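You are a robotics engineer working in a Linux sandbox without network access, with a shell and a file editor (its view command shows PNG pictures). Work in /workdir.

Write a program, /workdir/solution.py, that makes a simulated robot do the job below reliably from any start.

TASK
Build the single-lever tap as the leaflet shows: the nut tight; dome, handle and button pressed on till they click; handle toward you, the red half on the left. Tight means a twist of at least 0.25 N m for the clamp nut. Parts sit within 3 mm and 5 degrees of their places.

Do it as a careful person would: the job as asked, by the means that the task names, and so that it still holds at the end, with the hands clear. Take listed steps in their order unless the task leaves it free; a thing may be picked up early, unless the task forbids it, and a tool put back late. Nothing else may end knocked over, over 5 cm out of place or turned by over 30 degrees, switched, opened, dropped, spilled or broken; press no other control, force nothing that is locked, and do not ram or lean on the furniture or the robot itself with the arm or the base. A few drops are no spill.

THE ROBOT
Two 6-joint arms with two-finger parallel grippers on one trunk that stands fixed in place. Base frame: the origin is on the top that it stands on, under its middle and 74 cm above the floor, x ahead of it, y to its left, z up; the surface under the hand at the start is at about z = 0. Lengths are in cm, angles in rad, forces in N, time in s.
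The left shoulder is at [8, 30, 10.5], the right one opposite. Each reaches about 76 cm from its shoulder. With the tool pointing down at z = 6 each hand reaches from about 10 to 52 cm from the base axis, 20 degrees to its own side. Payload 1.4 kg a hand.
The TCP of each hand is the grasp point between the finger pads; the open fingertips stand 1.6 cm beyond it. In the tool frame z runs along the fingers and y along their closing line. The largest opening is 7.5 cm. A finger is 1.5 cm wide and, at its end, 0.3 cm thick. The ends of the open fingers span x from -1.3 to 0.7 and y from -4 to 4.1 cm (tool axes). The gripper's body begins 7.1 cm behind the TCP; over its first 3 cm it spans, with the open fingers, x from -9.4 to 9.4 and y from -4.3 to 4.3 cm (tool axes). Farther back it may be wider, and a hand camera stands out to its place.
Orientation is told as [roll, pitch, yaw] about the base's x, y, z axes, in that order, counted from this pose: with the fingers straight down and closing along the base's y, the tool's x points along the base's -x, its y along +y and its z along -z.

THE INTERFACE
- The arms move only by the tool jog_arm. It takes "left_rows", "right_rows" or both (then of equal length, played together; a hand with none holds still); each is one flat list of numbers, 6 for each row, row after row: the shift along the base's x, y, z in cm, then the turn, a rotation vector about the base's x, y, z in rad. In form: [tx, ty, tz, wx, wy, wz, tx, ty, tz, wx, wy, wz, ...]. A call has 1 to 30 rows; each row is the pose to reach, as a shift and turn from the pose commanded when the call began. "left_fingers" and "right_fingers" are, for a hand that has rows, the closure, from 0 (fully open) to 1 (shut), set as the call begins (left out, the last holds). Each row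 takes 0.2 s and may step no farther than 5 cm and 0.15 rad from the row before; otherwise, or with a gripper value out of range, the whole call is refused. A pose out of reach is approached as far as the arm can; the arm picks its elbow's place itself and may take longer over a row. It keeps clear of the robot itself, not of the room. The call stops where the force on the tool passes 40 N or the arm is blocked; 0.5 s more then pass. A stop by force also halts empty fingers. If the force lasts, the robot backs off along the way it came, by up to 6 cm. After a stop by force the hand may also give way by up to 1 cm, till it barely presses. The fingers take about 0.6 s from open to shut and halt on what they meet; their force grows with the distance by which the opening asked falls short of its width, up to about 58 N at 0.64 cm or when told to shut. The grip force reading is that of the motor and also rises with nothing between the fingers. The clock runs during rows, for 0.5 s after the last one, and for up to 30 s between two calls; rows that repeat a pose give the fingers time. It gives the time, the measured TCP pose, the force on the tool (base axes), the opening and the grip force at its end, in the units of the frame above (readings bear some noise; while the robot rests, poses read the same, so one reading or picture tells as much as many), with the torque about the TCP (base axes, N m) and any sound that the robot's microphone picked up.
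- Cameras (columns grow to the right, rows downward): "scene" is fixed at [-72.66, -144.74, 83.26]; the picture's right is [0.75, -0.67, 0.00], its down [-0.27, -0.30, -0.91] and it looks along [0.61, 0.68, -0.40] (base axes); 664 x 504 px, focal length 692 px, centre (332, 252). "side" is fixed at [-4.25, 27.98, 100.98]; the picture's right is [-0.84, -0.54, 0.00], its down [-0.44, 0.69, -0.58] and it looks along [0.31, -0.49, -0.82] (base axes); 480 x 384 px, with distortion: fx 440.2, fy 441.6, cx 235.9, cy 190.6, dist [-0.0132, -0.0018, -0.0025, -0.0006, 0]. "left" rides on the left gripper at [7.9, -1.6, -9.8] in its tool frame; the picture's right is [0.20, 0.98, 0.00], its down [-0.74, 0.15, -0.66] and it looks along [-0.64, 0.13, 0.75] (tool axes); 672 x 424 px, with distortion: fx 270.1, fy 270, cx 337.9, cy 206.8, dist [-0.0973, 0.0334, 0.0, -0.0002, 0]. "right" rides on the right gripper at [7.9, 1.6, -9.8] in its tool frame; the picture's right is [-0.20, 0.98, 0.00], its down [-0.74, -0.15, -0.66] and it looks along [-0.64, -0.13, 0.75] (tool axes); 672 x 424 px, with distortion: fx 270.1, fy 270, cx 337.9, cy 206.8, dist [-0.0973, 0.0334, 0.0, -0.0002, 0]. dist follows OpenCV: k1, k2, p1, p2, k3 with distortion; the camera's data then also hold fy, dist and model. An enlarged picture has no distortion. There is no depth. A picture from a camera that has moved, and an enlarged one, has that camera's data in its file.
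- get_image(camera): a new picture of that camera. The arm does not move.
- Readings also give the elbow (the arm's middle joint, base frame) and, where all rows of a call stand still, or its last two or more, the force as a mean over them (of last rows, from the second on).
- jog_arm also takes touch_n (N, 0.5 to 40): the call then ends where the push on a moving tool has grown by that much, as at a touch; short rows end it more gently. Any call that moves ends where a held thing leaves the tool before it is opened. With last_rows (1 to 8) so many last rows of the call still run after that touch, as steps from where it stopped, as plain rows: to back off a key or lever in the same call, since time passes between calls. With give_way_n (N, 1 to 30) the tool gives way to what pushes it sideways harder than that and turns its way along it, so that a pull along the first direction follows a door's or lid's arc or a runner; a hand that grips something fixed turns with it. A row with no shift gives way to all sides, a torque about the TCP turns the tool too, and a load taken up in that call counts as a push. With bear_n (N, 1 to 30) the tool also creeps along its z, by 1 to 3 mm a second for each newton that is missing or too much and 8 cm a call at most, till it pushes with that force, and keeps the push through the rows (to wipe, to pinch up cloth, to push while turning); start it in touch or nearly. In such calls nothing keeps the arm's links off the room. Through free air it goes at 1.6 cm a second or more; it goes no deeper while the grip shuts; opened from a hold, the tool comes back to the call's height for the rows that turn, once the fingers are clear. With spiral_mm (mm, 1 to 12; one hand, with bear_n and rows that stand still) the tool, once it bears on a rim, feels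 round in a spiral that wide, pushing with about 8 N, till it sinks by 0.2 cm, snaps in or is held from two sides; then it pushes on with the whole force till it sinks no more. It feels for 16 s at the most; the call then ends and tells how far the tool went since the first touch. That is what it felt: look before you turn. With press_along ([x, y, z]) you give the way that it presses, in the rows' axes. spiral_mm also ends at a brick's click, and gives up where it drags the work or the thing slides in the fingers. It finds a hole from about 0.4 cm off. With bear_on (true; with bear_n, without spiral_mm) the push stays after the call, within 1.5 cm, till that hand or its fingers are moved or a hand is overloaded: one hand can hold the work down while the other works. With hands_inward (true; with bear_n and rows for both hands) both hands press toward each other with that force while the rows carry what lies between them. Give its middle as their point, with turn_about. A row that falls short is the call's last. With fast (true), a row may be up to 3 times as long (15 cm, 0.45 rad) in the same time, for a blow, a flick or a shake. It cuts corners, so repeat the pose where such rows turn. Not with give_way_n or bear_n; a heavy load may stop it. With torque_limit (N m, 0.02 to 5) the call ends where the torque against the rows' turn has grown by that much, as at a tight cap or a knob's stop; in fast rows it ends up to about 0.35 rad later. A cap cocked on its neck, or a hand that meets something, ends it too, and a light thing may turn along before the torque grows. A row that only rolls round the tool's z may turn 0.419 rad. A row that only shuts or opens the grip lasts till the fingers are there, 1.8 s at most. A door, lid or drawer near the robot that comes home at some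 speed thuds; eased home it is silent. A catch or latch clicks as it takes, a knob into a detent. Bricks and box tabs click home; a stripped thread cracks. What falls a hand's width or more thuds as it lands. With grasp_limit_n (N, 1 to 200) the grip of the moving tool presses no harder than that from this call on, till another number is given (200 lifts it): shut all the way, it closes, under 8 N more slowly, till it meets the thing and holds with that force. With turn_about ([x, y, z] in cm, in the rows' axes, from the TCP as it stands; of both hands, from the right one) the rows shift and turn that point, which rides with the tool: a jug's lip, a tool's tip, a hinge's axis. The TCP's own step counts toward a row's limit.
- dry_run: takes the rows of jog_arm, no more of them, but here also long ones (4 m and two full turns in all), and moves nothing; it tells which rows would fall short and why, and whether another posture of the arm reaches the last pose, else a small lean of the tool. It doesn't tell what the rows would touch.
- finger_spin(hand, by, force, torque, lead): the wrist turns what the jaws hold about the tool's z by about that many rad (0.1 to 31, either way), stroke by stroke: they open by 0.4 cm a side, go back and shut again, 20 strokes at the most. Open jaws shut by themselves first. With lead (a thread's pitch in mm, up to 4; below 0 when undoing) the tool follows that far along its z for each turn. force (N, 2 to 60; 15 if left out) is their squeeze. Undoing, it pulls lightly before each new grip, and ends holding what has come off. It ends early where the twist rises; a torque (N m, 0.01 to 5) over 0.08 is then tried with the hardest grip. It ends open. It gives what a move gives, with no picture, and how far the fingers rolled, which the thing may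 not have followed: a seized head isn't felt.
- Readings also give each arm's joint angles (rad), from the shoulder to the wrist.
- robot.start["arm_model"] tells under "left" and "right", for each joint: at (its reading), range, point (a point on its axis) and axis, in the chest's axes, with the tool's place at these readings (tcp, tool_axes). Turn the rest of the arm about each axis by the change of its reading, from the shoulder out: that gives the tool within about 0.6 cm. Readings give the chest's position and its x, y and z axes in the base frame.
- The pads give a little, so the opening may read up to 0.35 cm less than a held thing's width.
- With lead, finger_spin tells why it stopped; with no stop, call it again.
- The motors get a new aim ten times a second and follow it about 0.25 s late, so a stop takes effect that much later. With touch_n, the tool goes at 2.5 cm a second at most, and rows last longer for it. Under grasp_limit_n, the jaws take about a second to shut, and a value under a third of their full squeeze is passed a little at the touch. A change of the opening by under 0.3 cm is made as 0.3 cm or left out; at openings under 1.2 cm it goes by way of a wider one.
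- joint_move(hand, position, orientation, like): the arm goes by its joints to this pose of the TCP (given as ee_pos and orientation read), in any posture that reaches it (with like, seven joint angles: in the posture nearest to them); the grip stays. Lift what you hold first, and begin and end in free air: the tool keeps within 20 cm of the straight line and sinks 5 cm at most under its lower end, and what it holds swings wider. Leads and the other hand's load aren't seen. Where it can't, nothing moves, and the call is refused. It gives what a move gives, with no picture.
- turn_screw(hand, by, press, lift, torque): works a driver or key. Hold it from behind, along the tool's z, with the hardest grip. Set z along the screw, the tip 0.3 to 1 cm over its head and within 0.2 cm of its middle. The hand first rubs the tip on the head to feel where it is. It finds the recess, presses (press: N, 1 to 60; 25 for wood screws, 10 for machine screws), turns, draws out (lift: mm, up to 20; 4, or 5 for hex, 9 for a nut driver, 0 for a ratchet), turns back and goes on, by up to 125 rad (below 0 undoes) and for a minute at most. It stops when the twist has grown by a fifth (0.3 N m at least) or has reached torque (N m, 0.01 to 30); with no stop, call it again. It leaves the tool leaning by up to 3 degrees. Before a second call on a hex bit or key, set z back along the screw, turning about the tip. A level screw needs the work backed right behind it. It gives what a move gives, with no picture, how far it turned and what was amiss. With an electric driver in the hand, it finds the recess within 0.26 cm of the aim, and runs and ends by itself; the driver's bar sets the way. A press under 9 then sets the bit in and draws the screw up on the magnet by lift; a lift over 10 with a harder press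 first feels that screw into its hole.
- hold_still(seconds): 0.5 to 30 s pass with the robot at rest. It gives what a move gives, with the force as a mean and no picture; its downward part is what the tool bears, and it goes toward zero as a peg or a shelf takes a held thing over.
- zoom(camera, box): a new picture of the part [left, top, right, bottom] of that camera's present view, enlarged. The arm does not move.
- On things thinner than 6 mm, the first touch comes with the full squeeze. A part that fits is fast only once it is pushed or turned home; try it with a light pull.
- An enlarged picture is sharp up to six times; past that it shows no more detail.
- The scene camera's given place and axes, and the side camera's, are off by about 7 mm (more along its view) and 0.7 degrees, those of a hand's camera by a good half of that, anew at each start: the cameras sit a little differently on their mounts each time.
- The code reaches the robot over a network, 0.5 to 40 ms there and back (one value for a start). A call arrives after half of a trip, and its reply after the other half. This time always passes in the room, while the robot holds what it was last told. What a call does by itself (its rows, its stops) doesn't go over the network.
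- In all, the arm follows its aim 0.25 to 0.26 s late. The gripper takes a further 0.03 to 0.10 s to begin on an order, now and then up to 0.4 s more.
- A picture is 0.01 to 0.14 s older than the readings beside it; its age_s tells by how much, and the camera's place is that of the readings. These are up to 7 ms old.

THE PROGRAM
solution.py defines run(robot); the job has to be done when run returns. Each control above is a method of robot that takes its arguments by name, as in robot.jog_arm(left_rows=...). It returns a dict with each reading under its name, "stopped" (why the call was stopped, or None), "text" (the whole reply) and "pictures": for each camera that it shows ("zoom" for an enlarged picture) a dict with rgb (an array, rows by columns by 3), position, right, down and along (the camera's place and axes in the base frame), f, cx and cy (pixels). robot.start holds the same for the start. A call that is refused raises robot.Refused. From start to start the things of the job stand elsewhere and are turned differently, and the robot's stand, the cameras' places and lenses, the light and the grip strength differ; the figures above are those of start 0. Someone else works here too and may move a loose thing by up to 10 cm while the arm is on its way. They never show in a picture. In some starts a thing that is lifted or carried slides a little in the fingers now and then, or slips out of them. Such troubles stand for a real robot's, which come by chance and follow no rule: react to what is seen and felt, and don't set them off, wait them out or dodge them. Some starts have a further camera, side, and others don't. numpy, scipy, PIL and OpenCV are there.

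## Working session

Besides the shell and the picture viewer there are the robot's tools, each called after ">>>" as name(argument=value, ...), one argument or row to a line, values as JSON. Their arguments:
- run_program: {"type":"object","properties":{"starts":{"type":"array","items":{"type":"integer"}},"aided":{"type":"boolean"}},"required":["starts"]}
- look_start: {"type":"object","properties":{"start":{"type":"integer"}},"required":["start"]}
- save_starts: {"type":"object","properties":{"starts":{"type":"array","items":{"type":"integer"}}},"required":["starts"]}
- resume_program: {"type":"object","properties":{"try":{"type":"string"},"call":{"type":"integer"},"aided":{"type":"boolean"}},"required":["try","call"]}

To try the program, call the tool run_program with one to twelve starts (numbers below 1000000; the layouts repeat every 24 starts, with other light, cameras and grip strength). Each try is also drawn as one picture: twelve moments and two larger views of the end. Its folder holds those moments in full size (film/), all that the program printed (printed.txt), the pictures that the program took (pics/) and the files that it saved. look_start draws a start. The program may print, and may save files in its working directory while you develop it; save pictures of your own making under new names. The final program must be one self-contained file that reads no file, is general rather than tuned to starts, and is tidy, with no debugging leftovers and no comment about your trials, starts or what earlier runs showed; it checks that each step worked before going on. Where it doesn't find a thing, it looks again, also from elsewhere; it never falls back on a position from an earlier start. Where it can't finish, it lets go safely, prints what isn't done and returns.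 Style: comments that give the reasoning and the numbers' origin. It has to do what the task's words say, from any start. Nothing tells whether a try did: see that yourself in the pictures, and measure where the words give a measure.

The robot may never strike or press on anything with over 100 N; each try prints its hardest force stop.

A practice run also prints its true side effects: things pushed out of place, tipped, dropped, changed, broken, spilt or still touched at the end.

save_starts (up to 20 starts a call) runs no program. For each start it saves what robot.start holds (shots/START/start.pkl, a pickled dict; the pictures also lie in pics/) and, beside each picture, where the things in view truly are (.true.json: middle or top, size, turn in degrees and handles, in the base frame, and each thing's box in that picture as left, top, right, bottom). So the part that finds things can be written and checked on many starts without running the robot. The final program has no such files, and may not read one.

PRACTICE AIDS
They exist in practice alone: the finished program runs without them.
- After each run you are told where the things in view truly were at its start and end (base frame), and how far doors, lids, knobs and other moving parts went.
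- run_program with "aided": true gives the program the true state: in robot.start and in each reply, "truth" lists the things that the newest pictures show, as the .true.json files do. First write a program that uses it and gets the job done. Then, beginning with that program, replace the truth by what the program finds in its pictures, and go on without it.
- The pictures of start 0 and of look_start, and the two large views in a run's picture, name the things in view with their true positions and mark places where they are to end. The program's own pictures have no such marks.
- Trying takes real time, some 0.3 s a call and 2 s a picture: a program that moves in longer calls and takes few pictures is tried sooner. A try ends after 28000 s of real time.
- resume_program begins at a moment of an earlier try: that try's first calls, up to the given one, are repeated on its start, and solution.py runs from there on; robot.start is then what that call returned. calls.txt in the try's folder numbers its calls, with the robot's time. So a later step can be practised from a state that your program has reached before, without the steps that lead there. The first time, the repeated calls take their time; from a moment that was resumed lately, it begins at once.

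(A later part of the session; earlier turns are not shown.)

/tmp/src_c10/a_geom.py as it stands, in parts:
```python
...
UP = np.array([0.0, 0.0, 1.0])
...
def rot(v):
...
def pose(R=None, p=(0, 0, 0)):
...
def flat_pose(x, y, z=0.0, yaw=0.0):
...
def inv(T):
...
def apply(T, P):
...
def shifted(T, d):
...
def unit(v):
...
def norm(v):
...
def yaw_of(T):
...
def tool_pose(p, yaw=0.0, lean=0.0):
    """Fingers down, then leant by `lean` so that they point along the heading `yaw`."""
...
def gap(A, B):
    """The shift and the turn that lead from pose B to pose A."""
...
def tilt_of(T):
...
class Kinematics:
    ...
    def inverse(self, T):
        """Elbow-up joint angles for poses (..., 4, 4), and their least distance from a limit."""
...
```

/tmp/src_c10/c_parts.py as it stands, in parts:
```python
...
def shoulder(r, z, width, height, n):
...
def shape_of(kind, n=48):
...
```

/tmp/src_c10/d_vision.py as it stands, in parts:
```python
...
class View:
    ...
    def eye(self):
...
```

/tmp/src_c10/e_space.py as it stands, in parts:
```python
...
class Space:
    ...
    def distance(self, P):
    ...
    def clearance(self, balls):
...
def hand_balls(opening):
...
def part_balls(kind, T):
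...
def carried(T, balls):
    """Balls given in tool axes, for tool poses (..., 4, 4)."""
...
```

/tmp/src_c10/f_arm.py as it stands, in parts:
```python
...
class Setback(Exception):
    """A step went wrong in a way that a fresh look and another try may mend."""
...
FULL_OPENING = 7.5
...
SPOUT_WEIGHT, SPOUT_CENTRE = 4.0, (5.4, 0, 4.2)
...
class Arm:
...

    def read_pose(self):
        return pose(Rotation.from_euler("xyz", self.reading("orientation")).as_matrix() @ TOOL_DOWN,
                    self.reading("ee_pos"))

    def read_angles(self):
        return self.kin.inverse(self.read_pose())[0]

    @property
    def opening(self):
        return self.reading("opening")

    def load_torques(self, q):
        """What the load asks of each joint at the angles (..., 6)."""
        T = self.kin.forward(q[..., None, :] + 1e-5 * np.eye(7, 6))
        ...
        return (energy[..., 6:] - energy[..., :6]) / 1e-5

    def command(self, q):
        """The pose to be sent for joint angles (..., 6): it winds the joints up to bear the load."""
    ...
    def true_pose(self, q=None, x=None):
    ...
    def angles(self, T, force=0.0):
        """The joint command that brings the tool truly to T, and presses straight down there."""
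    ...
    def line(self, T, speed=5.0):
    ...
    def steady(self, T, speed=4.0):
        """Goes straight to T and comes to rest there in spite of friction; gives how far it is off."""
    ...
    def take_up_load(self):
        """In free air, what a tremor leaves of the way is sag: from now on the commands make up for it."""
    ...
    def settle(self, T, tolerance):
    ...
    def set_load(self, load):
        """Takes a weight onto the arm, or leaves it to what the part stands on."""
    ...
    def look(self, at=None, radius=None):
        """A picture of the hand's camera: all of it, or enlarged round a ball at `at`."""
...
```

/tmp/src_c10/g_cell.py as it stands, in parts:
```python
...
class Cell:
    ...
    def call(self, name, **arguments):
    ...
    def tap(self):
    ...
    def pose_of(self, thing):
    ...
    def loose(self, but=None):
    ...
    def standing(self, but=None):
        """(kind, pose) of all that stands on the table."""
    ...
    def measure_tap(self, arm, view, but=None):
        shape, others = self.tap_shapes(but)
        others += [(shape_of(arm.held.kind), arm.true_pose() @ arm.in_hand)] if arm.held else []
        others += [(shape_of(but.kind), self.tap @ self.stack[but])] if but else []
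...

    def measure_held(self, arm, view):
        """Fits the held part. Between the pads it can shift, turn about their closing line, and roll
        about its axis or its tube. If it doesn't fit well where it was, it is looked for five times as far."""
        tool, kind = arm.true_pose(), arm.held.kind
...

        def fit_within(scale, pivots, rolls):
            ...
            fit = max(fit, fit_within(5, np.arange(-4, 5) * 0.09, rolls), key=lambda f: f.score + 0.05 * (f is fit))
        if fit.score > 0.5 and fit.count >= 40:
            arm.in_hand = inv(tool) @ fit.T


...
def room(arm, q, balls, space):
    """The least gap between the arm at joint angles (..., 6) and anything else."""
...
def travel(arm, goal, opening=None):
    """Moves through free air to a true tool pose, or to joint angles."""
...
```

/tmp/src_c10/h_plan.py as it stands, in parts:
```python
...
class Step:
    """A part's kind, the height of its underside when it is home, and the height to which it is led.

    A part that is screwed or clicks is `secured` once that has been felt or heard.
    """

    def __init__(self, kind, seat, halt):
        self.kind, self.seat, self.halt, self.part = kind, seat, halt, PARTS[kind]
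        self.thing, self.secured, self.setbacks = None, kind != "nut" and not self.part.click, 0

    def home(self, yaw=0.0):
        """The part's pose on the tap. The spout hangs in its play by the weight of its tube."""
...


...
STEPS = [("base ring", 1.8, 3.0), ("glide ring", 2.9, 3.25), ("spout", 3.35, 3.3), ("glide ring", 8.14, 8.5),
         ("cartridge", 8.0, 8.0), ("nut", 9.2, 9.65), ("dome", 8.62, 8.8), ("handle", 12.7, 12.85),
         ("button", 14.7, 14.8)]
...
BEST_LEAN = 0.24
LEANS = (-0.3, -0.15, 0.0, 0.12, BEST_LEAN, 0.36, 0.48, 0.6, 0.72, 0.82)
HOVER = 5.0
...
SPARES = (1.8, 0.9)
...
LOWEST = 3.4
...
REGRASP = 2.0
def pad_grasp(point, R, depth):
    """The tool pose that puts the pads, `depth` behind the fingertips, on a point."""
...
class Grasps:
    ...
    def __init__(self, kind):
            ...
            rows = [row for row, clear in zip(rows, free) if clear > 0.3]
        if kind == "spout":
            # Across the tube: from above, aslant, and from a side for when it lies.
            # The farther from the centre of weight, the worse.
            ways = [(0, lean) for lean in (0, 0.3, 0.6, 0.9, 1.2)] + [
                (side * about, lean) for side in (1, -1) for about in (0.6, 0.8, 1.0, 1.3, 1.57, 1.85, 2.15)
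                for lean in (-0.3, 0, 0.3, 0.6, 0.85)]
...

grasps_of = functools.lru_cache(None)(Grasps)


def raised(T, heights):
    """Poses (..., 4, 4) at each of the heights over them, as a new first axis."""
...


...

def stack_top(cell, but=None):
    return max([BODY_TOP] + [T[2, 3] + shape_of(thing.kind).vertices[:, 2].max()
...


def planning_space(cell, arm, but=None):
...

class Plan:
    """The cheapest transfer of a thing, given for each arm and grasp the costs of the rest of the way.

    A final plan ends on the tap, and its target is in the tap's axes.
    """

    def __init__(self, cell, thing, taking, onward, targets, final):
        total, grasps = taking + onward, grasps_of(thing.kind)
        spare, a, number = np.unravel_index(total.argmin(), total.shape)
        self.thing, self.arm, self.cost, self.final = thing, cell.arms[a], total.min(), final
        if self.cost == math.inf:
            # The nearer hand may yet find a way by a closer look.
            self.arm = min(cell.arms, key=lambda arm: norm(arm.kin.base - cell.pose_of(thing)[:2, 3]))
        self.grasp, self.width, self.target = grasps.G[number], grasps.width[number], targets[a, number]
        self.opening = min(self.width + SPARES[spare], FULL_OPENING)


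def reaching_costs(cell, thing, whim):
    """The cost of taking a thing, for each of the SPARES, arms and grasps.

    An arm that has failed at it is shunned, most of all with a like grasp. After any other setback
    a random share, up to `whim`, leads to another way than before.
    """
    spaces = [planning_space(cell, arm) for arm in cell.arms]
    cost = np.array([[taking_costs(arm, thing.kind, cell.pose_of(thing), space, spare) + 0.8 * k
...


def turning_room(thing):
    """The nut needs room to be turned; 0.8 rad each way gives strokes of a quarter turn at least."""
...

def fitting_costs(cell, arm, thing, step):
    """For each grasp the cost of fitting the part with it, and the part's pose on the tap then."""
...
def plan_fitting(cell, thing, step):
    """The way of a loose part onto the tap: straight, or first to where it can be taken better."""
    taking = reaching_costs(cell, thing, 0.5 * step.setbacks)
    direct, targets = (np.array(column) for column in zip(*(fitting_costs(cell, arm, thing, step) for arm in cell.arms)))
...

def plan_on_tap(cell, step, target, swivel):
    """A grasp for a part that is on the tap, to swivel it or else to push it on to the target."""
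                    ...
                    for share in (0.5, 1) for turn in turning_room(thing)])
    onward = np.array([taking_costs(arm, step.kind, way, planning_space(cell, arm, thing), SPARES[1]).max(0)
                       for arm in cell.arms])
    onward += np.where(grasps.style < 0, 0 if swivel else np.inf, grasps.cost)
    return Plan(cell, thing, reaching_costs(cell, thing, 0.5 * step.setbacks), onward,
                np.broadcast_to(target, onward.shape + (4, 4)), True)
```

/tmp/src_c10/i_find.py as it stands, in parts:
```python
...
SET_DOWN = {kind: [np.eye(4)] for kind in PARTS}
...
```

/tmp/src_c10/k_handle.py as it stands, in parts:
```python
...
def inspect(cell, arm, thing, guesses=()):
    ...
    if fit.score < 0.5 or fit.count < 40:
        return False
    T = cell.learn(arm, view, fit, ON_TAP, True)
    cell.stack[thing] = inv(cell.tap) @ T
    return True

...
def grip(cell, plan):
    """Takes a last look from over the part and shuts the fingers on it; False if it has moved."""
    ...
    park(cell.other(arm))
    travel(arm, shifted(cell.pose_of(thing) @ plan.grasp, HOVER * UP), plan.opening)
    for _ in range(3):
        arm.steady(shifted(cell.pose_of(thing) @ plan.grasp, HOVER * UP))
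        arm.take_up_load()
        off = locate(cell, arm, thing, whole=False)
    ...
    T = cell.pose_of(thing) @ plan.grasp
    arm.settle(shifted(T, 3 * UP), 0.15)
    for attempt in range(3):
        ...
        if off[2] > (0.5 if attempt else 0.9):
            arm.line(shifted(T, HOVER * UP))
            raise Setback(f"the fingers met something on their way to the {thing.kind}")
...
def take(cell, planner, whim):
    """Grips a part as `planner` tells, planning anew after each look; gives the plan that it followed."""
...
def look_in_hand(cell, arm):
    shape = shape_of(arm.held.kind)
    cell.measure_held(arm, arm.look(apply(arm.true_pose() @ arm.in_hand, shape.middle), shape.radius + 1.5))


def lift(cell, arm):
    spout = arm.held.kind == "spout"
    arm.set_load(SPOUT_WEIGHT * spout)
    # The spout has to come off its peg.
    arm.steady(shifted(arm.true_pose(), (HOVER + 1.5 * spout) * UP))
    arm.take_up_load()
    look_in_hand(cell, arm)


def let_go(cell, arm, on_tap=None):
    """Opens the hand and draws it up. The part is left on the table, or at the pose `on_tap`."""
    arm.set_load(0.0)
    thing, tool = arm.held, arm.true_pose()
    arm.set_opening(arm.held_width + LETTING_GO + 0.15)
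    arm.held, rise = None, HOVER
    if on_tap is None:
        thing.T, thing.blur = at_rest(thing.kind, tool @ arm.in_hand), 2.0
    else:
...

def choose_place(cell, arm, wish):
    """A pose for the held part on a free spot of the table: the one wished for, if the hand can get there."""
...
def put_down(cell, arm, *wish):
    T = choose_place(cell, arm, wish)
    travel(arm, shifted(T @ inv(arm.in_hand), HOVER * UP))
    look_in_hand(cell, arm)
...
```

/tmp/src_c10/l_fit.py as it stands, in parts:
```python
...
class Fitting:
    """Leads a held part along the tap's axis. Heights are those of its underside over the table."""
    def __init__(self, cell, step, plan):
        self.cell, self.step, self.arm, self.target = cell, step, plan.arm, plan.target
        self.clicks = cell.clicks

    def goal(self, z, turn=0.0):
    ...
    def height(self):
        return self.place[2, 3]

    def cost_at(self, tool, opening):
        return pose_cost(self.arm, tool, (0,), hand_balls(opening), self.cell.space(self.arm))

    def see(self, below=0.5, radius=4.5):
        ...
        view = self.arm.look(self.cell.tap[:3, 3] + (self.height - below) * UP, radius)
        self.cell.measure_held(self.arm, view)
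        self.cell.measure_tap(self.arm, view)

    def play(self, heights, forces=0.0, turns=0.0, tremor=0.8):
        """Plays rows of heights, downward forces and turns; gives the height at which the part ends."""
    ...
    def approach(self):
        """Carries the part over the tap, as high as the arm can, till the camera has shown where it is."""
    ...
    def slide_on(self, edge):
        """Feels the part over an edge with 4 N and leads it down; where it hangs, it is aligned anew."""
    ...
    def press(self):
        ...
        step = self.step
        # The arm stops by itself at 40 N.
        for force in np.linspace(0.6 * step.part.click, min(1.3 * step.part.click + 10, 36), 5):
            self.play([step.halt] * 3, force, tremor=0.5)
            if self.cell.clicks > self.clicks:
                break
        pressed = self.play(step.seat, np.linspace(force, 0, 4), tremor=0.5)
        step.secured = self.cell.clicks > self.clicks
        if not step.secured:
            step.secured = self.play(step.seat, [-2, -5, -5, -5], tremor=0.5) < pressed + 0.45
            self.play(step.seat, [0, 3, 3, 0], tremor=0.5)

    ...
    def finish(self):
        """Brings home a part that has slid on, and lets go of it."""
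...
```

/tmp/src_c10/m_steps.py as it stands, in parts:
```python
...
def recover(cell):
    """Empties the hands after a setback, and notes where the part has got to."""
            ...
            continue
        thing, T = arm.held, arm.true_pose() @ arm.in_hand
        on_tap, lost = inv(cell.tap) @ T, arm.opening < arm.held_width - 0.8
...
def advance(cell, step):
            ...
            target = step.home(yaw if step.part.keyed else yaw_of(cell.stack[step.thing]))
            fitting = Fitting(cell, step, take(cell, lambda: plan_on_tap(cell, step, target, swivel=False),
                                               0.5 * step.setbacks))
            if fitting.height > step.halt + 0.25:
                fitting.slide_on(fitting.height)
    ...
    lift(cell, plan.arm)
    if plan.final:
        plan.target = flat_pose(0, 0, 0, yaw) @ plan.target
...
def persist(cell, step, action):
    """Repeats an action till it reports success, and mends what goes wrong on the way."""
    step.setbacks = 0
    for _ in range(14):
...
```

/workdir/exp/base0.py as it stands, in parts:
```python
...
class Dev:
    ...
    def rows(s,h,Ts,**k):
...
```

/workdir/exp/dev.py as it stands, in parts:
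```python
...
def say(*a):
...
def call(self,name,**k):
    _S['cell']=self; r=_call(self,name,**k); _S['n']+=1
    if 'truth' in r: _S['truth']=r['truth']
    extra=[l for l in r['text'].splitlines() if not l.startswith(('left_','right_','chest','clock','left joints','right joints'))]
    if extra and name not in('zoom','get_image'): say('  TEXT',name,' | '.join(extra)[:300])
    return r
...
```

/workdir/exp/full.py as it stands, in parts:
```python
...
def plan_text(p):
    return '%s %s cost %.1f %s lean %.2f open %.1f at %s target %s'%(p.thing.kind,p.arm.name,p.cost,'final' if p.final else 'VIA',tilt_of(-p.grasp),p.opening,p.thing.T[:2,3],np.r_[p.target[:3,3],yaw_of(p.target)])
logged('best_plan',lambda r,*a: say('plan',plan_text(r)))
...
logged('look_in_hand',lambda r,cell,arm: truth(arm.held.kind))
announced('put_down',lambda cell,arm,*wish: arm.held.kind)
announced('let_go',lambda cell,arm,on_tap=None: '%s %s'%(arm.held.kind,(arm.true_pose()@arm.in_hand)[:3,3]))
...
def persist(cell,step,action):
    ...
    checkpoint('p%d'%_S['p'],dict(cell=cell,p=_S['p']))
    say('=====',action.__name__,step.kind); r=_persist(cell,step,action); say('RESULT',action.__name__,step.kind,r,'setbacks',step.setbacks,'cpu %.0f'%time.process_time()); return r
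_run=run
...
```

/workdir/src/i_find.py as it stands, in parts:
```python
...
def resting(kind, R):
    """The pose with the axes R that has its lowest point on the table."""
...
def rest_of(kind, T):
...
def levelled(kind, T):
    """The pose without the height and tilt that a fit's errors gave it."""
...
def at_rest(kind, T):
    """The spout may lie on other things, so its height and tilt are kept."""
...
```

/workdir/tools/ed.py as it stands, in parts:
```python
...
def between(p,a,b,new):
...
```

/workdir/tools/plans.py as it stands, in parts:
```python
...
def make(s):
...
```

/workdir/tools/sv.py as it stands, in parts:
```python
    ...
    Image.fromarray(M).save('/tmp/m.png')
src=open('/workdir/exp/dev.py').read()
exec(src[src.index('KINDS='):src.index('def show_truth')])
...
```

```bash
cd /workdir; cat > /tmp/e2.py <<'E'
import sys; sys.path.insert(0,'tools'); from ed import *
H='src/h_plan.py'
sub(H,'0.6, 0.72, 0.82)','0.6, 0.72, 0.82, 0.91, 0.95)')
sub(H,'''        if kind == "spout":
            # Across the tube''','''        if kind not in ("spout", "glide ring"):
            # From all round, for when it has fallen over.
            for lean, a in itertools.product(np.arange(-14, 14) * math.pi / 14, around):
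                point = (0, 0, part.top / 2 + math.copysign(0.22, math.cos(lean)))
                rows.append((pad_grasp(point, tool_pose(UP, a, lean)[:3, :3], min(0.5, 0.3 * part.top)),
                             part.width, -1, 0.6))
        if kind == "spout":
            # Across the tube''')
sub(H,'1.57, 1.85, 2.15)','1.57, 1.85, 2.15, 2.45)')
between(H,'def raised(','def stack_top(','''def over(arm, T, height):
    """Tool poses (..., 4, 4) raised by a height. Far out, the arm can rise only on an arc round its shoulder."""
    out, T = (T[..., :3, 3] - np.append(arm.kin.base, 0)) * (1, 1, 0), T.copy()
    T[..., :3, 3] += height * (UP - 0.25 * unit(out) * (np.linalg.norm(out, axis=-1, keepdims=True) > 62))
    return T


def pose_cost(arm, way, balls, space):
    """How hard it is for the tool to pass the poses along the first axis of `way`; inf if it can't."""
    way = np.asarray(way)
    cost, ok = np.full(way.shape[1:-2], np.inf), way[0, ..., 2, 2] < -0.4
    q, margin = arm.kin.inverse(way[:, ok])
    # Offsets and the wind-up for a push need about 0.06 rad of each joint's range.
    cost[ok] = np.where(margin > 0.06, 0.1 / np.maximum(margin, 0.06) + 0.12 * q[..., 5] ** 2, np.inf).max(0)
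    q, ok = q[:, np.isfinite(cost[ok])], np.isfinite(cost)
    # The balls hold about 0.2 cm of spare; to use that up is the last resort.
    gaps = np.min([room(arm, angles, balls, space) for angles in q], 0) if ok.any() else 0
    cost[ok] += np.where(gaps > -0.2, 0.25 / np.maximum(gaps, 0.18) + 25 * np.maximum(0.18 - gaps, 0), np.inf)
    return cost


def taking_costs(arm, kind, T, space, spare, heights=(0, 1.5, HOVER), thin=1):
    """For part poses (..., 4, 4) and each grasp the cost of going there, the fingers wider by `spare`."""
    grasps = grasps_of(kind)
    cost = np.empty(T.shape[:-2] + grasps.cost.shape)
    for width in set(grasps.width):
        these = grasps.width == width
        tool = T[..., None, :, :] @ grasps.G[these]
        cost[..., these] = pose_cost(arm, [over(arm, tool, height) for height in heights],
                                     hand_balls(min(width + spare, FULL_OPENING))[::thin], space)
    return cost


def barred(arm, T):
    """Whether the robot won't go to a pose. It keeps off the strip between its arms' feet by a rule
    of its own, so near there it is asked, with 0.7 cm allowed for the sag."""
    if T[0, 3] > arm.kin.base[0] + 14 or abs(T[1, 3]) > abs(arm.kin.base[1]) + 5:
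        return False
    row = gap(arm.command(arm.angles(shifted(T, -0.7 * UP))), arm.sent)
    return "no clear posture" in arm.cell.call("dry_run", **{f"{arm.name}_rows": row.tolist()})["text"]


''')
between(H,'class Plan:','def reaching_costs(','''class Plan:
    """The cheapest transfer of a thing, given for each arm and grasp the costs of taking it and of going on.

    With `targets`, poses in the tap's axes, the plan ends on the tap; without, on the table.
    """

    def __init__(self, cell, thing, taking, onward, targets=None):
        grasps, T = grasps_of(thing.kind), cell.pose_of(thing)
        while True:
            total = taking + onward
            spare, a, number = np.unravel_index(total.argmin(), total.shape)
            if total.min() == math.inf or not barred(cell.arms[a], T @ grasps.G[number]):
                break
            taking[:, a, number] = math.inf
        self.thing, self.arm, self.cost = thing, cell.arms[a], total.min()
        if self.cost == math.inf:
            # The nearer hand may yet find a way by a closer look.
            self.arm = min(cell.arms, key=lambda arm: norm(arm.kin.base - T[:2, 3]))
        self.grasp, self.width = grasps.G[number], grasps.width[number]
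        self.target = None if targets is None else targets[a, number]
        self.opening = min(self.width + SPARES[spare], FULL_OPENING)


''')
between(H,'def fitting_costs(','def plan_on_tap(','''def pushing_cost(cell, arm, step):
    """Beyond 42 cm the arm is so soft that the wind-up for a hard push may count as a blockage."""
    return step.part.click * max(norm(cell.tap[:2, 3] - arm.kin.base) - 42, 0) / 100


def fitting_costs(cell, thing, step):
    """For each arm and grasp the cost of fitting the part with it, and the part's pose on the tap then."""
    grasps, balls = grasps_of(thing.kind), hand_balls(step.part.width + 0.8)
    G, style = grasps.G, grasps.style
    way = [cell.tap @ flat_pose(0, 0, z, turn) @ G for turn in turning_room(thing)
           for z in (max(LOWEST, step.seat), stack_top(cell, thing) + 1.5)]
    cost = np.array([pose_cost(arm, way, balls, planning_space(cell, arm, thing)) + pushing_cost(cell, arm, step)
                     for arm in cell.arms]) + np.where(style >= 0, grasps.cost, np.inf)
    best = np.tile(np.arange(len(G)), (2, 1))
    for s in () if step.part.keyed else set(style):
        # A round part goes on with whatever turn suits the arm best.
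        best[:, style == s] = np.where(style == s, cost, np.inf).argmin(1)[:, None]
    return np.take_along_axis(cost, best, 1), pose(p=(0, 0, step.seat)) @ G[best] @ np.linalg.inv(G)


@functools.cache
def releases(kind):
    """For each rest in SET_DOWN the poses over a spot from which a part settles in it, the level one
    first, and their costs.

    The hand leans by 0.8 rad at most, so a part may have to be let go tipped, or a little over the
    table. One that is upside down gets no farther than onto its side, and has to be taken once more.
    """
    middle, poses, costs = shape_of(kind, 24).middle, [], []
    sizes = (0.1, 0.2, 0.35, 0.5, 0.7) + (1.35, 1.57, 1.8) * (kind in LIDS or kind == "handle")
    tips = [(0, 0)] + list(itertools.product(sizes, np.arange(24) * math.pi / 12))
    for rest, (size, a), drop in itertools.product(SET_DOWN[kind], tips, (0, 0.4, 0.8)):
        T = resting(kind, rot([size * math.cos(a), size * math.sin(a), 0]) @ rest[:3, :3])
        poses.append(shifted(T, drop * UP - apply(T, middle) * (1, 1, 0)))
        costs.append(4 * size + 2 * drop + 3 * abs(apply(poses[-1] - rest, middle)[2]) + 2 * REGRASP * (size > 1))
    return np.reshape(poses, (len(SET_DOWN[kind]), -1, 4, 4)), np.reshape(costs, (len(SET_DOWN[kind]), -1))


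@functools.cache
def tipping_costs(kind):
    """For each rest in SET_DOWN and each grasp the cost of the best release that keeps the hand over the table."""
    grasps = grasps_of(kind)
    hands = np.array([carried(G, hand_balls(width + 1)) for G, width in zip(grasps.G, grasps.width)])
    return np.array([np.min([np.where((apply(T, hands[..., :3])[..., 2] - hands[..., 3]).min(1) > 0.1, cost, np.inf)
                             for T, cost in zip(*of_rest)], 0) for of_rest in zip(*releases(kind))])


def free_places(cell, thing):
    """Eight free spots between the things, where there surely is table, each with twelve turns."""
    bases = np.array([arm.kin.base for arm in cell.arms])
    hull = cv2.convexHull(np.float32([*bases, *(T[:2, 3] for _, T in cell.standing())]))
    spots = np.array([(x, y, 0.5) for x in range(0, 70, 2) for y in range(-70, 71, 2)
                      if cv2.pointPolygonTest(hull, (x, y), True) > -2])
    reach = np.linalg.norm(spots[:, None, :2] - bases, axis=2)
    # Wide gaps are best, and about 38 cm from an arm's foot, or from both; close to the robot is worst.
    worth = np.minimum(cell.space(but=thing).distance(spots) - shape_of(thing.kind, 24).radius, 6)
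    worth -= 0.3 * np.abs(reach - 38).min(1) + 0.08 * np.maximum(reach.max(1) - 45, 0)
    worth -= np.maximum(24 - reach.min(1), 0) + np.maximum(20 - spots[:, 0], 0) * (np.abs(spots[:, 1]) < 30)
    places = []
    for _ in range(8):
        spot = spots[worth.argmax()]
        worth[np.linalg.norm(spots - spot, axis=1) < 7] = -np.inf
        places += [flat_pose(*spot[:2], 0, turn) for turn in np.arange(12) * math.pi / 6]
    return np.array(places)


class Detour:
    """The ways of a part onto the tap by the table, with up to three new grips.

    `lying` is the cost of the rest of the way for each rest in SET_DOWN and each of the `places`,
    `holding` that for each arm and grasp with which the part is first brought to one of them.
    """

    def __init__(self, cell, thing, step):
        kind, grasps = thing.kind, grasps_of(thing.kind)
        self.places, space = free_places(cell, thing), cell.space(but=thing)
        poses = self.places @ releases(kind)[0][:, :1]
        self.free = np.array([space.clearance(carried(T, part_balls(kind, np.eye(4)))) > 1.5 for T in poses])
        # At a free spot every third ball of the hand tells enough; the part itself is in no grasp's way.
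        there = np.array([[taking_costs(arm, kind, T, planning_space(cell, arm, thing), SPARES[1], (0, HOVER), 3)
                           for T in poses] for arm in cell.arms]) + np.where(self.free, 0, np.inf)[..., None]
        direct, self.holding = fitting_costs(cell, thing, step)[0], np.inf
        for _ in range(3):
            self.lying = (there + np.minimum(direct, self.holding)[:, None, None]).min((0, 3))
            level = there + self.lying[..., None]
            # For a tipped release the arm's reach is only supposed, so it counts as one more grip.
            tipped = level.min((2, 3))[..., None] + tipping_costs(kind) + REGRASP
            self.holding = (np.minimum(level.min(2), tipped).min(1) + REGRASP
                            + np.where(grasps.style < 0, grasps.cost, grasps.cost / 3))


def plan_fitting(cell, thing, step):
    """The way of a loose part onto the tap: straight, or first to where it can be taken better."""
    taking = reaching_costs(cell, thing, step.whim)
    direct, targets = fitting_costs(cell, thing, step)
    plans = [Plan(cell, thing, taking, direct, targets)]
    if plans[0].cost > taking.min() + direct.min() + REGRASP + 1:
        plans.append(Plan(cell, thing, taking, Detour(cell, thing, step).holding))
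    return min(plans, key=lambda plan: plan.cost)


''')
sub(H,'''    onward = np.array([taking_costs(arm, step.kind, way, planning_space(cell, arm, thing), SPARES[1]).max(0)
                       for arm in cell.arms])''','''    onward = np.array([taking_costs(arm, step.kind, way, planning_space(cell, arm, thing), SPARES[1]).max(0)
                       + pushing_cost(cell, arm, step) for arm in cell.arms])''')
sub(H,'''reaching_costs(cell, thing, 0.5 * step.setbacks), onward,
                np.broadcast_to(target, onward.shape + (4, 4)), True)''','''reaching_costs(cell, thing, step.whim), onward,
                np.broadcast_to(target, onward.shape + (4, 4)))''')
sub(H,'''    A part that is screwed or clicks is `secured` once that has been felt or heard.
''','''    A part that is screwed or clicks is `secured` once that has been felt or heard. The `whim` grows
    with each setback, and adds so much chance to the costs that other ways get tried.
''')
sub(H,'self.thing, self.secured, self.setbacks = None, kind != "nut" and not self.part.click, 0','self.thing, self.secured, self.whim = None, kind != "nut" and not self.part.click, 0.0')
sub(H,'''    """The cost of taking a thing, for each of the SPARES, arms and grasps.

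    An arm that has failed at it is shunned, most of all with a like grasp. After any other setback
    a random share, up to `whim`, leads to another way than before.
    """''','''    """The cost of taking a thing, for each of the SPARES, arms and grasps.

    An arm that has failed at it is shunned, most of all with a like grasp.
    """''')
sub(H,'grasps_of = functools.lru_cache(None)(Grasps)','grasps_of = functools.cache(Grasps)')

K='src/k_handle.py'
between(K,'    travel(arm, shifted(cell.pose_of(thing) @ plan.grasp, HOVER','        arm.take_up_load()','''    travel(arm, over(arm, cell.pose_of(thing) @ plan.grasp, HOVER), plan.opening)
    for _ in range(3):
        arm.steady(over(arm, cell.pose_of(thing) @ plan.grasp, HOVER))
''')
sub(K,'arm.settle(shifted(T, 3 * UP), 0.15)','arm.settle(over(arm, T, 3), 0.15)')
sub(K,'arm.line(shifted(T, HOVER * UP))','arm.line(over(arm, T, HOVER))',0)
between(K,'def lift(','def let_go(','''def lift(cell, arm):
    """Raises the held part. It may slide in the fingers, so it is its own rise that counts."""
    spout = arm.held.kind == "spout"
    arm.set_load(SPOUT_WEIGHT * spout)
    # The spout has to come off its peg.
    goal = arm.held_pose[2, 3] + HOVER + 1.5 * spout
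    for _ in range(3):
        if goal - arm.held_pose[2, 3] > 0.8:
            arm.steady(over(arm, arm.true_pose(), goal - arm.held_pose[2, 3]))
            arm.take_up_load()
            look_in_hand(cell, arm)


''')
sub(K,'at_rest(thing.kind, tool @ arm.in_hand), 2.0','levelled(thing.kind, tool @ arm.in_hand), 2.0')
between(K,'def choose_place(','    travel(arm, shifted(T @ inv','''def choose_place(cell, arm):
    """The pose in which to let go of the held part: as level as may be, where it has the easiest way on."""
    thing = arm.held
    step = next(step for step in cell.steps if step.kind == thing.kind and step.thing not in cell.stack)
    detour, (poses, tipping) = Detour(cell, thing, step), releases(thing.kind)
    onward = np.where(detour.free, np.minimum(detour.lying, 50), np.inf)
    onward += (0.3 + step.whim) * cell.chance.random(onward.shape)
    balls, space = hand_balls(arm.held_width + 1), planning_space(cell, arm, thing)
    least, best, place = tipping + onward.min(1)[:, None], math.inf, None
    for rest, k in zip(*np.unravel_index(least.argsort(None), least.shape)):
        if least[rest, k] < best - 0.5:
            tools = detour.places @ poses[rest, k] @ inv(arm.in_hand)
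            cost = pose_cost(arm, [tools, over(arm, tools, HOVER)], balls, space) + tipping[rest, k] + onward[rest]
            if cost.min() < best:
                best, place = cost.min(), detour.places[cost.argmin()] @ poses[rest, k]
    if place is None:
        raise Setback(f"no place to put the {thing.kind} down")
    return place


def put_down(cell, arm):
    T = choose_place(cell, arm)
''')
sub(K,'apply(arm.true_pose() @ arm.in_hand, shape.middle)','apply(arm.held_pose, shape.middle)')

F='src/f_arm.py'
sub(F,'''    def load_torques(''','''    @property
    def held_pose(self):
        return self.true_pose() @ self.in_hand

    def load_torques(''')

G='src/g_cell.py'
sub(G,'arm.true_pose() @ arm.in_hand)] if','arm.held_pose)] if')
sub(G,'''        """Fits the held part. Between the pads it can shift, turn about their closing line, and roll
        about its axis or its tube. If it doesn't fit well where it was, it is looked for five times as far."""''',
'''        """Fits the held part; tells whether it shows.

        Between the pads it can shift, turn about their closing line, and roll about its axis or its
        tube. If it doesn't fit well where it was, it is looked for five times as far, and then swung round.
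        """''')
sub(G,'''        if fit.score > 0.5 and fit.count >= 40:
            arm.in_hand = inv(tool) @ fit.T
''','''        if fit.score < 0.55:
            fit = max(fit, fit_within(5, np.arange(-15, 16) * 0.09, [0]), key=lambda f: f.score + 0.05 * (f is fit))
        if fit.score < 0.5 or fit.count < 40:
            return False
        arm.in_hand = inv(tool) @ fit.T
        return True
''')

L='src/l_fit.py'
sub(L,'self.clicks = cell.clicks\n','self.clicks, self.unseen = cell.clicks, 0\n')
between(L,'''    @property
    def place(self):''','''    @property
    def height(''','')
sub(L,'self.place','self.arm.held_pose',0)
sub(L,'pose_cost(self.arm, tool, (0,), hand_balls','pose_cost(self.arm, [tool], hand_balls')
sub(L,'''        self.cell.measure_held(self.arm, view)
''','''        self.unseen = 0 if self.cell.measure_held(self.arm, view) else self.unseen + 1
        if self.unseen == 2:
            raise Setback(f"the {self.step.kind} doesn't show between the fingers")
''')
between(L,'        # The arm stops by itself at 40 N.','        if not step.secured:','''        try:
            # The arm stops by itself at 40 N.
            for force in np.linspace(0.6 * step.part.click, min(1.3 * step.part.click + 10, 36), 5):
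                self.play([step.halt] * 3, force, tremor=0.5)
                if self.cell.clicks > self.clicks:
                    break
            pressed = self.play(step.seat, np.linspace(force, 0, 4), tremor=0.5)
        finally:
            step.secured = self.cell.clicks > self.clicks
''')

M='src/m_steps.py'
sub(M,'0.5 * step.setbacks','step.whim',0)
sub(M,'thing, T = arm.held, arm.true_pose() @ arm.in_hand','thing, T = arm.held, arm.held_pose')
sub(M,'''            fitting = Fitting(cell, step, take(cell, lambda: plan_on_tap(cell, step, target, swivel=False),
                                               step.whim))
''','''            plan = take(cell, lambda: plan_on_tap(cell, step, target, swivel=False), step.whim)
            fitting = Fitting(cell, step, plan)
''')
between(M,'    if plan.final:','    return False\n\n\ndef persist','''    if plan.target is None:
        put_down(cell, plan.arm)
        step.whim += 0.2
    else:
        plan.target = flat_pose(0, 0, 0, yaw) @ plan.target
        fitting = Fitting(cell, step, plan)
        fitting.approach()
        fitting.slide_on(step.part.entry)
        fitting.finish()
''')
between(M,'    step.setbacks = 0',None,'''    step.whim = 0.0
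    for _ in range(16):
        try:
            recover(cell)
            if action(cell, step):
                return True
        except Setback as setback:
            print(f"{step.kind}: {setback}")
            step.whim += 0.5
            if step.whim > 4:
                break
    return False
''')
X='exp/full.py'
sub(X,"'final' if p.final else 'VIA'","'VIA' if p.target is None else 'final'")
sub(X,"np.r_[p.target[:3,3],yaw_of(p.target)])","'' if p.target is None else np.r_[p.target[:3,3],yaw_of(p.target)])")
sub(X,"lambda cell,arm,*wish: arm.held.kind)","lambda cell,arm: arm.held.kind)\nlogged('choose_place',lambda r,cell,arm: say('place',r[:3,3],'tilt %.2f yaw %.2f'%(tilt_of(r),yaw_of(r)),'tool lean %.2f'%tilt_of(-r@inv(arm.in_hand))))")
sub(X,"self.place","self.arm.held_pose")
sub(X,"'setbacks',step.setbacks","'whim',step.whim")
sub('exp/dev.py',"name not in('zoom','get_image')","name not in('zoom','get_image','dry_run')")
sub('exp/dev.py',"_S['n']+=1\n","_S['n']+=1\n")
E
python /tmp/e2.py; grep -n "setbacks\|raised(\|placements\|onward_costs" src/*.py tools/*.py exp/full.py | head -20; cat tools/plans.py; sed -n 1,12p runs/030_start7/calls.txt | cut -c1-150; grep -c dry_run runs/03[012]_start7/calls.txt
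```

```text
import sys,re; sys.path.insert(0,'/workdir/tools')
from rp import *
TAPS=json.load(open('/workdir/tools/taps.json'))
def make(s):
    if os.path.exists(f'/workdir/runs/018_start{s}'):
        cell=load_ck('018',s,'survey')['cell']; cell.chance=np.random.default_rng(0)
        for t in cell.things:
            if t.T is None: t.T=[true_pose_of(u) for u in saved_truth(s) if KINDS[u['name']]==t.kind][0]
        if not cell.walls: cell.calibration.x[-1]=TAPS[str(s)][2]
    else:
        cell=Cell(FakeRobot(load_start(s))); cell.things=[]
        for t in saved_truth(s):
            th=Thing(KINDS[t['name']]); th.T=true_pose_of(t); th.quality=1; cell.things.append(th)
        cell.calibration.x[-3:]=TAPS[str(s)]; cell.tap_found=True
    L=[t for t in cell.things if t.kind=='leaflet'][0]
    rear = apply(inv(cell.tap) @ L.T, [(-19.3, -21, 0), (-19.3, 21, 0)])[:, 0].min()
    cell.walls = [cuboid((rear - 100, -200, -10), (rear + 3, 200, 200), cell.tap)]
    return cell
if __name__=='__main__':
  for s in map(int,sys.argv[1:]):
    cell=make(s); out=[]; t0=time.time(); steps=[Step(*row) for row in STEPS]
    for step in steps:
        L=[t for t in cell.loose() if t.kind==step.kind]
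        th=step.thing=min(L,key=lambda t:norm(t.T[:2,3]-cell.tap[:2,3])); txt=step.kind[:4]+':'
        for k in range(4):
            p=plan_fitting(cell,th,step)
            if p.cost==math.inf: txt+='NONE'; break
            txt+='%s%.1f(%.2f%s)'%(p.arm.name[0],p.cost,tilt_of(-p.grasp) if p.final else tilt_of(-th.T@p.grasp),'n' if p.opening-p.width<1 else '')
            if p.final: break
            th.T=p.target; txt+='>[%d,%d]'%tuple(p.target[:2,3])
        cell.stack[th]=step.home(); out.append(txt)
        if step.kind=='cartridge' or step.kind=='button': out.append('sw[%s]'%' '.join('%.1f'%plan_on_tap(cell,steps[2],steps[2].home(a),True).cost for a in (-.5,.1,.5)))
    out.append('h%.1f'%plan_on_tap(cell,steps[7],steps[7].home(.2),True).cost)
    print(s,'%.0fs'%(time.time()-t0),' '.join(out),flush=True)
1 3.0 s jog_arm
2 5.9 s jog_arm
3 6.0 s dry_run
4 6.0 s dry_run
5 6.1 s dry_run
6 6.1 s dry_run
7 6.2 s dry_run
8 6.2 s dry_run
9 6.2 s dry_run
10 6.3 s dry_run
11 6.3 s dry_run
12 6.4 s dry_run
runs/030_start7/calls.txt:620
runs/031_start7/calls.txt:0
runs/032_start7/calls.txt:520
```

```bash
cd /workdir; cat > /tmp/e3.py <<'E'
import sys; sys.path.insert(0,'tools'); from ed import *
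between('tools/plans.py',"if __name__=='__main__':",None,'''import sv,lib
lib.barred=lambda arm,T: False
def route(cell,th,step):
    txt=step.kind[:4]+':'
    for k in range(5):
        p=plan_fitting(cell,th,step)
        if p.cost==math.inf: txt+='NONE'; break
        txt+='%s%.1f(%.2f%s)'%(p.arm.name[0],p.cost,tilt_of(-th.T@p.grasp),'n' if p.opening-p.width<1 else '')
        if p.target is not None: break
        a=p.arm; a.held,a.in_hand,a.held_width=th,inv(p.grasp),p.width
        try: T=choose_place(cell,a)
        except Setback as e: txt+='NOPLACE'; a.held=None; break
        a.held=None; th.T=levelled(th.kind,T); txt+='>[%d,%d tip %.2f r%d]'%(*T[:2,3],norm(gap(T,th.T)[3:]),rest_of(th.kind,T))
    return txt
def fresh(s):
    cell=make(s); cell.steps=[Step(*row) for row in STEPS]; cell.stack={}
    for t in cell.things: t.failures=[]
    return cell
if __name__=='__main__':
  for s in map(int,sys.argv[1:]):
    cell=fresh(s); out=[]; t0=time.time(); steps=cell.steps
    for step in steps:
        L=[t for t in cell.loose() if t.kind==step.kind]
        th=step.thing=min(L,key=lambda t:norm(t.T[:2,3]-cell.tap[:2,3]))
        out.append(route(cell,th,step)); cell.stack[th]=step.home()
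    print(s,'%.0fs'%(time.time()-t0),' '.join(out),flush=True)
''')
E
python /tmp/e3.py; (python tools/plans.py 0 1 2 3 4 5 6 7 8 9 10 11 > /tmp/p1.txt 2>&1 & python tools/plans.py 12 13 14 15 16 17 18 19 20 21 22 23 > /tmp/p2.txt 2>&1; wait); cat /tmp/p1.txt /tmp/p2.txt
```

```text
Traceback (most recent call last):
  File "/workdir/tools/plans.py", line 43, in <module>
    out.append(route(cell,th,step)); cell.stack[th]=step.home()
               ~~~~~^^^^^^^^^^^^^^
  File "/workdir/tools/plans.py", line 24, in route
    p=plan_fitting(cell,th,step)
  File "/workdir/src/h_plan.py", line 300, in plan_fitting
    taking = reaching_costs(cell, thing, step.whim)
  File "/workdir/src/h_plan.py", line 193, in reaching_costs
    spaces = [planning_space(cell, arm) for arm in cell.arms]
              ~~~~~~~~~~~~~~^^^^^^^^^^^
  File "/workdir/src/h_plan.py", line 162, in planning_space
    return cell.space(arm, but, parked(cell.other(arm)))
           ~~~~~~~~~~^^^^^^^^^^^^^^^^^^^^^^^^^^^^^^^^^^^
  File "/workdir/src/g_cell.py", line 78, in space
    solids.append(cuboid((-10.5, -7.5, -10), (2.5, 7.5, 2.6), other.true_pose(q)))
                                                              ~~~~~~~~~~~~~~~^^^
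  File "/workdir/src/f_arm.py", line 121, in true_pose
    offsets, rest = self.errors(q, x)
                    ~~~~~~~~~~~^^^^^^
  File "/workdir/src/f_arm.py", line 116, in errors
    torques = self.kin.weight_torques(q) + (self.load and self.load_torques(q))
                                            ^^^^^^^^^
AttributeError: 'Arm' object has no attribute 'load'
Traceback (most recent call last):
  File "/workdir/tools/plans.py", line 43, in <module>
    out.append(route(cell,th,step)); cell.stack[th]=step.home()
               ~~~~~^^^^^^^^^^^^^^
  File "/workdir/tools/plans.py", line 24, in route
    p=plan_fitting(cell,th,step)
  File "/workdir/src/h_plan.py", line 300, in plan_fitting
    taking = reaching_costs(cell, thing, step.whim)
  File "/workdir/src/h_plan.py", line 193, in reaching_costs
    spaces = [planning_space(cell, arm) for arm in cell.arms]
              ~~~~~~~~~~~~~~^^^^^^^^^^^
  File "/workdir/src/h_plan.py", line 162, in planning_space
    return cell.space(arm, but, parked(cell.other(arm)))
           ~~~~~~~~~~^^^^^^^^^^^^^^^^^^^^^^^^^^^^^^^^^^^
  File "/workdir/src/g_cell.py", line 78, in space
    solids.append(cuboid((-10.5, -7.5, -10), (2.5, 7.5, 2.6), other.true_pose(q)))
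                                                              ~~~~~~~~~~~~~~~^^^
  File "/workdir/src/f_arm.py", line 121, in true_pose
    offsets, rest = self.errors(q, x)
                    ~~~~~~~~~~~^^^^^^
  File "/workdir/src/f_arm.py", line 116, in errors
    torques = self.kin.weight_torques(q) + (self.load and self.load_torques(q))
                                            ^^^^^^^^^
AttributeError: 'Arm' object has no attribute 'load'
```

```bash
cd /workdir; sed -i 's/    for t in cell.things: t.failures=\[\]/    for t in cell.things: t.failures=[]\n    for a in cell.arms: a.load=0.0/' tools/plans.py; (OMP_NUM_THREADS=1 python tools/plans.py 0 1 2 3 4 5 6 7 8 9 10 11 > /tmp/p1.txt 2>&1 & OMP_NUM_THREADS=1 python tools/plans.py 12 13 14 15 16 17 18 19 20 21 22 23 > /tmp/p2.txt 2>&1; wait); cat /tmp/p1.txt /tmp/p2.txt
```

```text
0 14s base:r1.2(0.36) glid:r1.8(0.36) spou:l8.7(0.53)>[23,19 tip 0.35 r1]r1.1(0.70) glid:r1.5(0.36) cart:r4.5(0.82)>[25,-7 tip 0.00 r0]r1.7(0.36) nut:r1.6(0.36) dome:r1.2(0.36) hand:r1.5(0.36) butt:r5.3(0.60n)
1 8s base:l1.3(0.36) glid:l1.6(0.36) spou:l1.3(0.76) glid:l1.5(0.36) cart:r2.0(0.72) nut:l1.4(0.48) dome:l1.2(0.36) hand:l2.2(0.24) butt:l6.5(0.00)>[26,2 tip 0.00 r0]l2.5(0.36)
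2 18s base:l1.3(0.36) glid:l1.4(0.36) spou:l3.8(0.59)>[30,34 tip 0.00 r1]l1.2(0.68) glid:l1.5(0.48) cart:r4.0(0.48)>[19,5 tip 0.00 r0]l1.3(0.36) nut:l1.3(0.48) dome:l1.3(0.24) hand:l1.4(0.36) butt:r5.8(0.48)>[34,4 tip 0.00 r0]l2.4(0.36)
3 17s base:l1.1(0.36) glid:l1.5(0.36) spou:l3.8(0.59)>[50,24 tip 0.00 r1]l1.0(0.70) glid:l1.7(0.60) cart:l4.2(0.36)>[33,3 tip 0.00 r0]l1.4(0.36) nut:l1.3(0.48) dome:l5.4(0.67)>[38,38 tip 0.00 r0]l1.2(0.36) hand:l1.2(0.36) butt:l2.4(0.36)
4 11s base:l1.1(0.36) glid:l1.4(0.36) spou:l7.1(0.23)>[28,42 tip 0.20 r1]l2.7(0.55) glid:l1.5(0.48) cart:l4.1(0.48)>[33,1 tip 0.00 r0]l1.4(0.36) nut:l1.5(0.36) dome:l1.2(0.36) hand:l1.6(0.36) butt:l3.3(0.48)
5 17s base:r1.2(0.36) glid:r1.6(0.36) spou:l7.2(0.65)>[24,-13 tip 0.00 r2]l4.6(0.85)>[24,-13 tip 0.00 r1]l1.1(0.80) glid:l1.8(0.36) cart:r1.6(0.36) nut:r1.5(0.48) dome:r1.3(0.36) hand:l2.9(0.48) butt:r2.4(0.36)
6 10s base:l1.2(0.24) glid:l1.4(0.36) spou:l4.0(0.33)>[39,-1 tip 0.00 r1]l1.3(0.80) glid:l1.4(0.36) cart:l1.4(0.36) nut:l1.9(0.24) dome:l1.3(0.36) hand:l1.4(0.36) butt:l5.1(0.72)
7 3s base:r3.3(0.36n) glid:r1.4(0.36) spou:r1.1(0.70) glid:r1.9(0.48) cart:r1.3(0.36) nut:r1.3(0.48) dome:r5.3(0.82) hand:r1.5(0.36) butt:r3.2(0.36)
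8 12s base:l1.2(0.36) glid:l1.4(0.36) spou:l10.5(0.88n)>[59,46 tip 0.35 r1]l1.0(0.70) glid:l1.5(0.36) cart:l2.7(0.12) nut:l2.2(0.24) dome:l1.3(0.36) hand:l4.6(0.12)>[30,0 tip 0.00 r0]l1.3(0.36) butt:l2.4(0.36)
9 3s base:l1.2(0.36) glid:l1.4(0.36) spou:l1.5(0.49) glid:l1.5(0.36) cart:l4.5(0.82) nut:l1.3(0.48) dome:l1.2(0.36) hand:l3.1(0.12) butt:l2.5(0.36)
10 2s base:r1.2(0.36) glid:r1.5(0.36) spou:l1.2(0.72) glid:l1.6(0.36) cart:r2.0(0.36) nut:r1.4(0.48) dome:r1.3(0.36) hand:r2.5(0.48) butt:r2.4(0.36)
11 12s base:l1.6(0.60) glid:r1.4(0.36) spou:l5.6(0.49)>[36,4 tip 0.00 r1]l1.8(0.88) glid:r1.5(0.36) cart:r5.2(0.22)>[40,-40 tip 0.00 r0]r1.3(0.36) nut:r3.9(0.60n) dome:r1.2(0.36) hand:r1.5(0.36) butt:r2.5(0.36)
12 19s base:l1.1(0.36) glid:l1.5(0.36) spou:l8.2(0.86)>[38,39 tip 0.20 r1]l1.0(0.70) glid:l1.7(0.48) cart:l1.4(0.36) nut:l1.3(0.48) dome:r4.1(0.36)>[26,2 tip 0.00 r0]l1.2(0.36) hand:l1.6(0.36) butt:l3.6(0.72)
13 6s base:r1.2(0.36) glid:l1.5(0.36) spou:l1.4(0.72) glid:l1.6(0.36) cart:r14.8(0.45)>[19,14 tip 0.00 r0]r1.6(0.48) nut:r1.4(0.48) dome:r1.6(0.36) hand:r1.7(0.36) butt:r2.9(0.36)
14 12s base:l1.2(0.48) glid:r1.6(0.36) spou:l5.0(1.00)>[43,1 tip 0.00 r1]r1.1(0.68) glid:r1.8(0.48) cart:r2.9(0.15) nut:r1.4(0.48) dome:r1.2(0.36) hand:r4.7(0.36)>[36,-34 tip 0.00 r0]r1.5(0.24) butt:r4.9(0.48)
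15 18s base:r1.1(0.36) glid:r1.6(0.36) spou:l7.4(0.28)>[25,16 tip 0.00 r3]r4.5(0.85)>[30,3 tip 0.00 r1]r0.9(0.70) glid:r1.7(0.24) cart:r1.7(0.48) nut:r1.3(0.48) dome:r1.3(0.36) hand:r5.4(0.20)>[40,-39 tip 0.00 r0]r1.3(0.36) butt:r2.4(0.36)
16 8s base:r1.2(0.36) glid:r1.5(0.36) spou:l1.2(0.83) glid:r1.6(0.36) cart:r4.1(0.48)>[42,-18 tip 0.00 r0]r1.4(0.48) nut:r1.5(0.48) dome:r1.4(0.36) hand:r4.8(0.36)>[23,-14 tip 0.00 r0]r1.7(0.36) butt:r3.6(0.36)
17 2s base:l1.2(0.36) glid:l1.4(0.36) spou:l1.2(0.78) glid:l1.5(0.36) cart:l1.3(0.36) nut:l1.6(0.36) dome:l1.3(0.36) hand:l1.3(0.36) butt:l2.3(0.36)
18 15s base:r1.7(0.36) glid:l7.6(0.72) spou:l3.7(0.70)>[39,9 tip 0.00 r1]r1.5(0.42) glid:l6.2(0.95) cart:r4.3(0.48)>[28,-4 tip 0.00 r0]r1.4(0.48) nut:r1.5(0.48) dome:r1.8(0.36) hand:r5.2(0.35)>[24,7 tip 0.00 r0]r2.0(0.36) butt:r2.7(0.48)
19 10s base:l1.2(0.36) glid:l1.5(0.36) spou:l1.2(0.73) glid:l1.5(0.36) cart:l1.4(0.36) nut:l1.4(0.48) dome:r4.1(0.48)>[16,8 tip 0.00 r0]l1.3(0.36) hand:l5.2(0.80)>[23,-14 tip 0.00 r0]l1.3(0.36) butt:l4.1(0.48)
20 5s base:l1.3(0.24) glid:l1.4(0.36) spou:l1.6(0.65) glid:l1.5(0.36) cart:l4.1(0.36)>[15,7 tip 0.00 r0]l1.4(0.36) nut:l1.6(0.36) dome:l2.8(0.60) hand:l2.6(0.24) butt:l2.4(0.36)
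21 22s base:l1.2(0.36) glid:l2.2(0.36) spou:l1.4(0.79) glid:l1.6(0.36) cart:l3.9(0.82n) nut:r4.1(0.48)>[26,-2 tip 0.00 r0]l1.3(0.48) dome:r3.9(0.36)>[20,-6 tip 0.00 r0]l1.2(0.36) hand:l2.0(0.36) butt:l6.6(0.00)>[20,6 tip 0.00 r0]l2.4(0.36)
22 2s base:l1.1(0.36) glid:l1.5(0.36) spou:l2.5(0.92) glid:l1.5(0.36) cart:l1.7(0.24) nut:l1.6(0.36) dome:l1.2(0.24) hand:l1.3(0.36) butt:l3.9(0.48)
23 2s base:r1.2(0.36) glid:r1.5(0.48) spou:l1.4(0.86) glid:r2.3(0.82) cart:r1.4(0.48) nut:r1.5(0.48) dome:r1.3(0.36) hand:r2.4(0.36) butt:r3.3(0.48)
```

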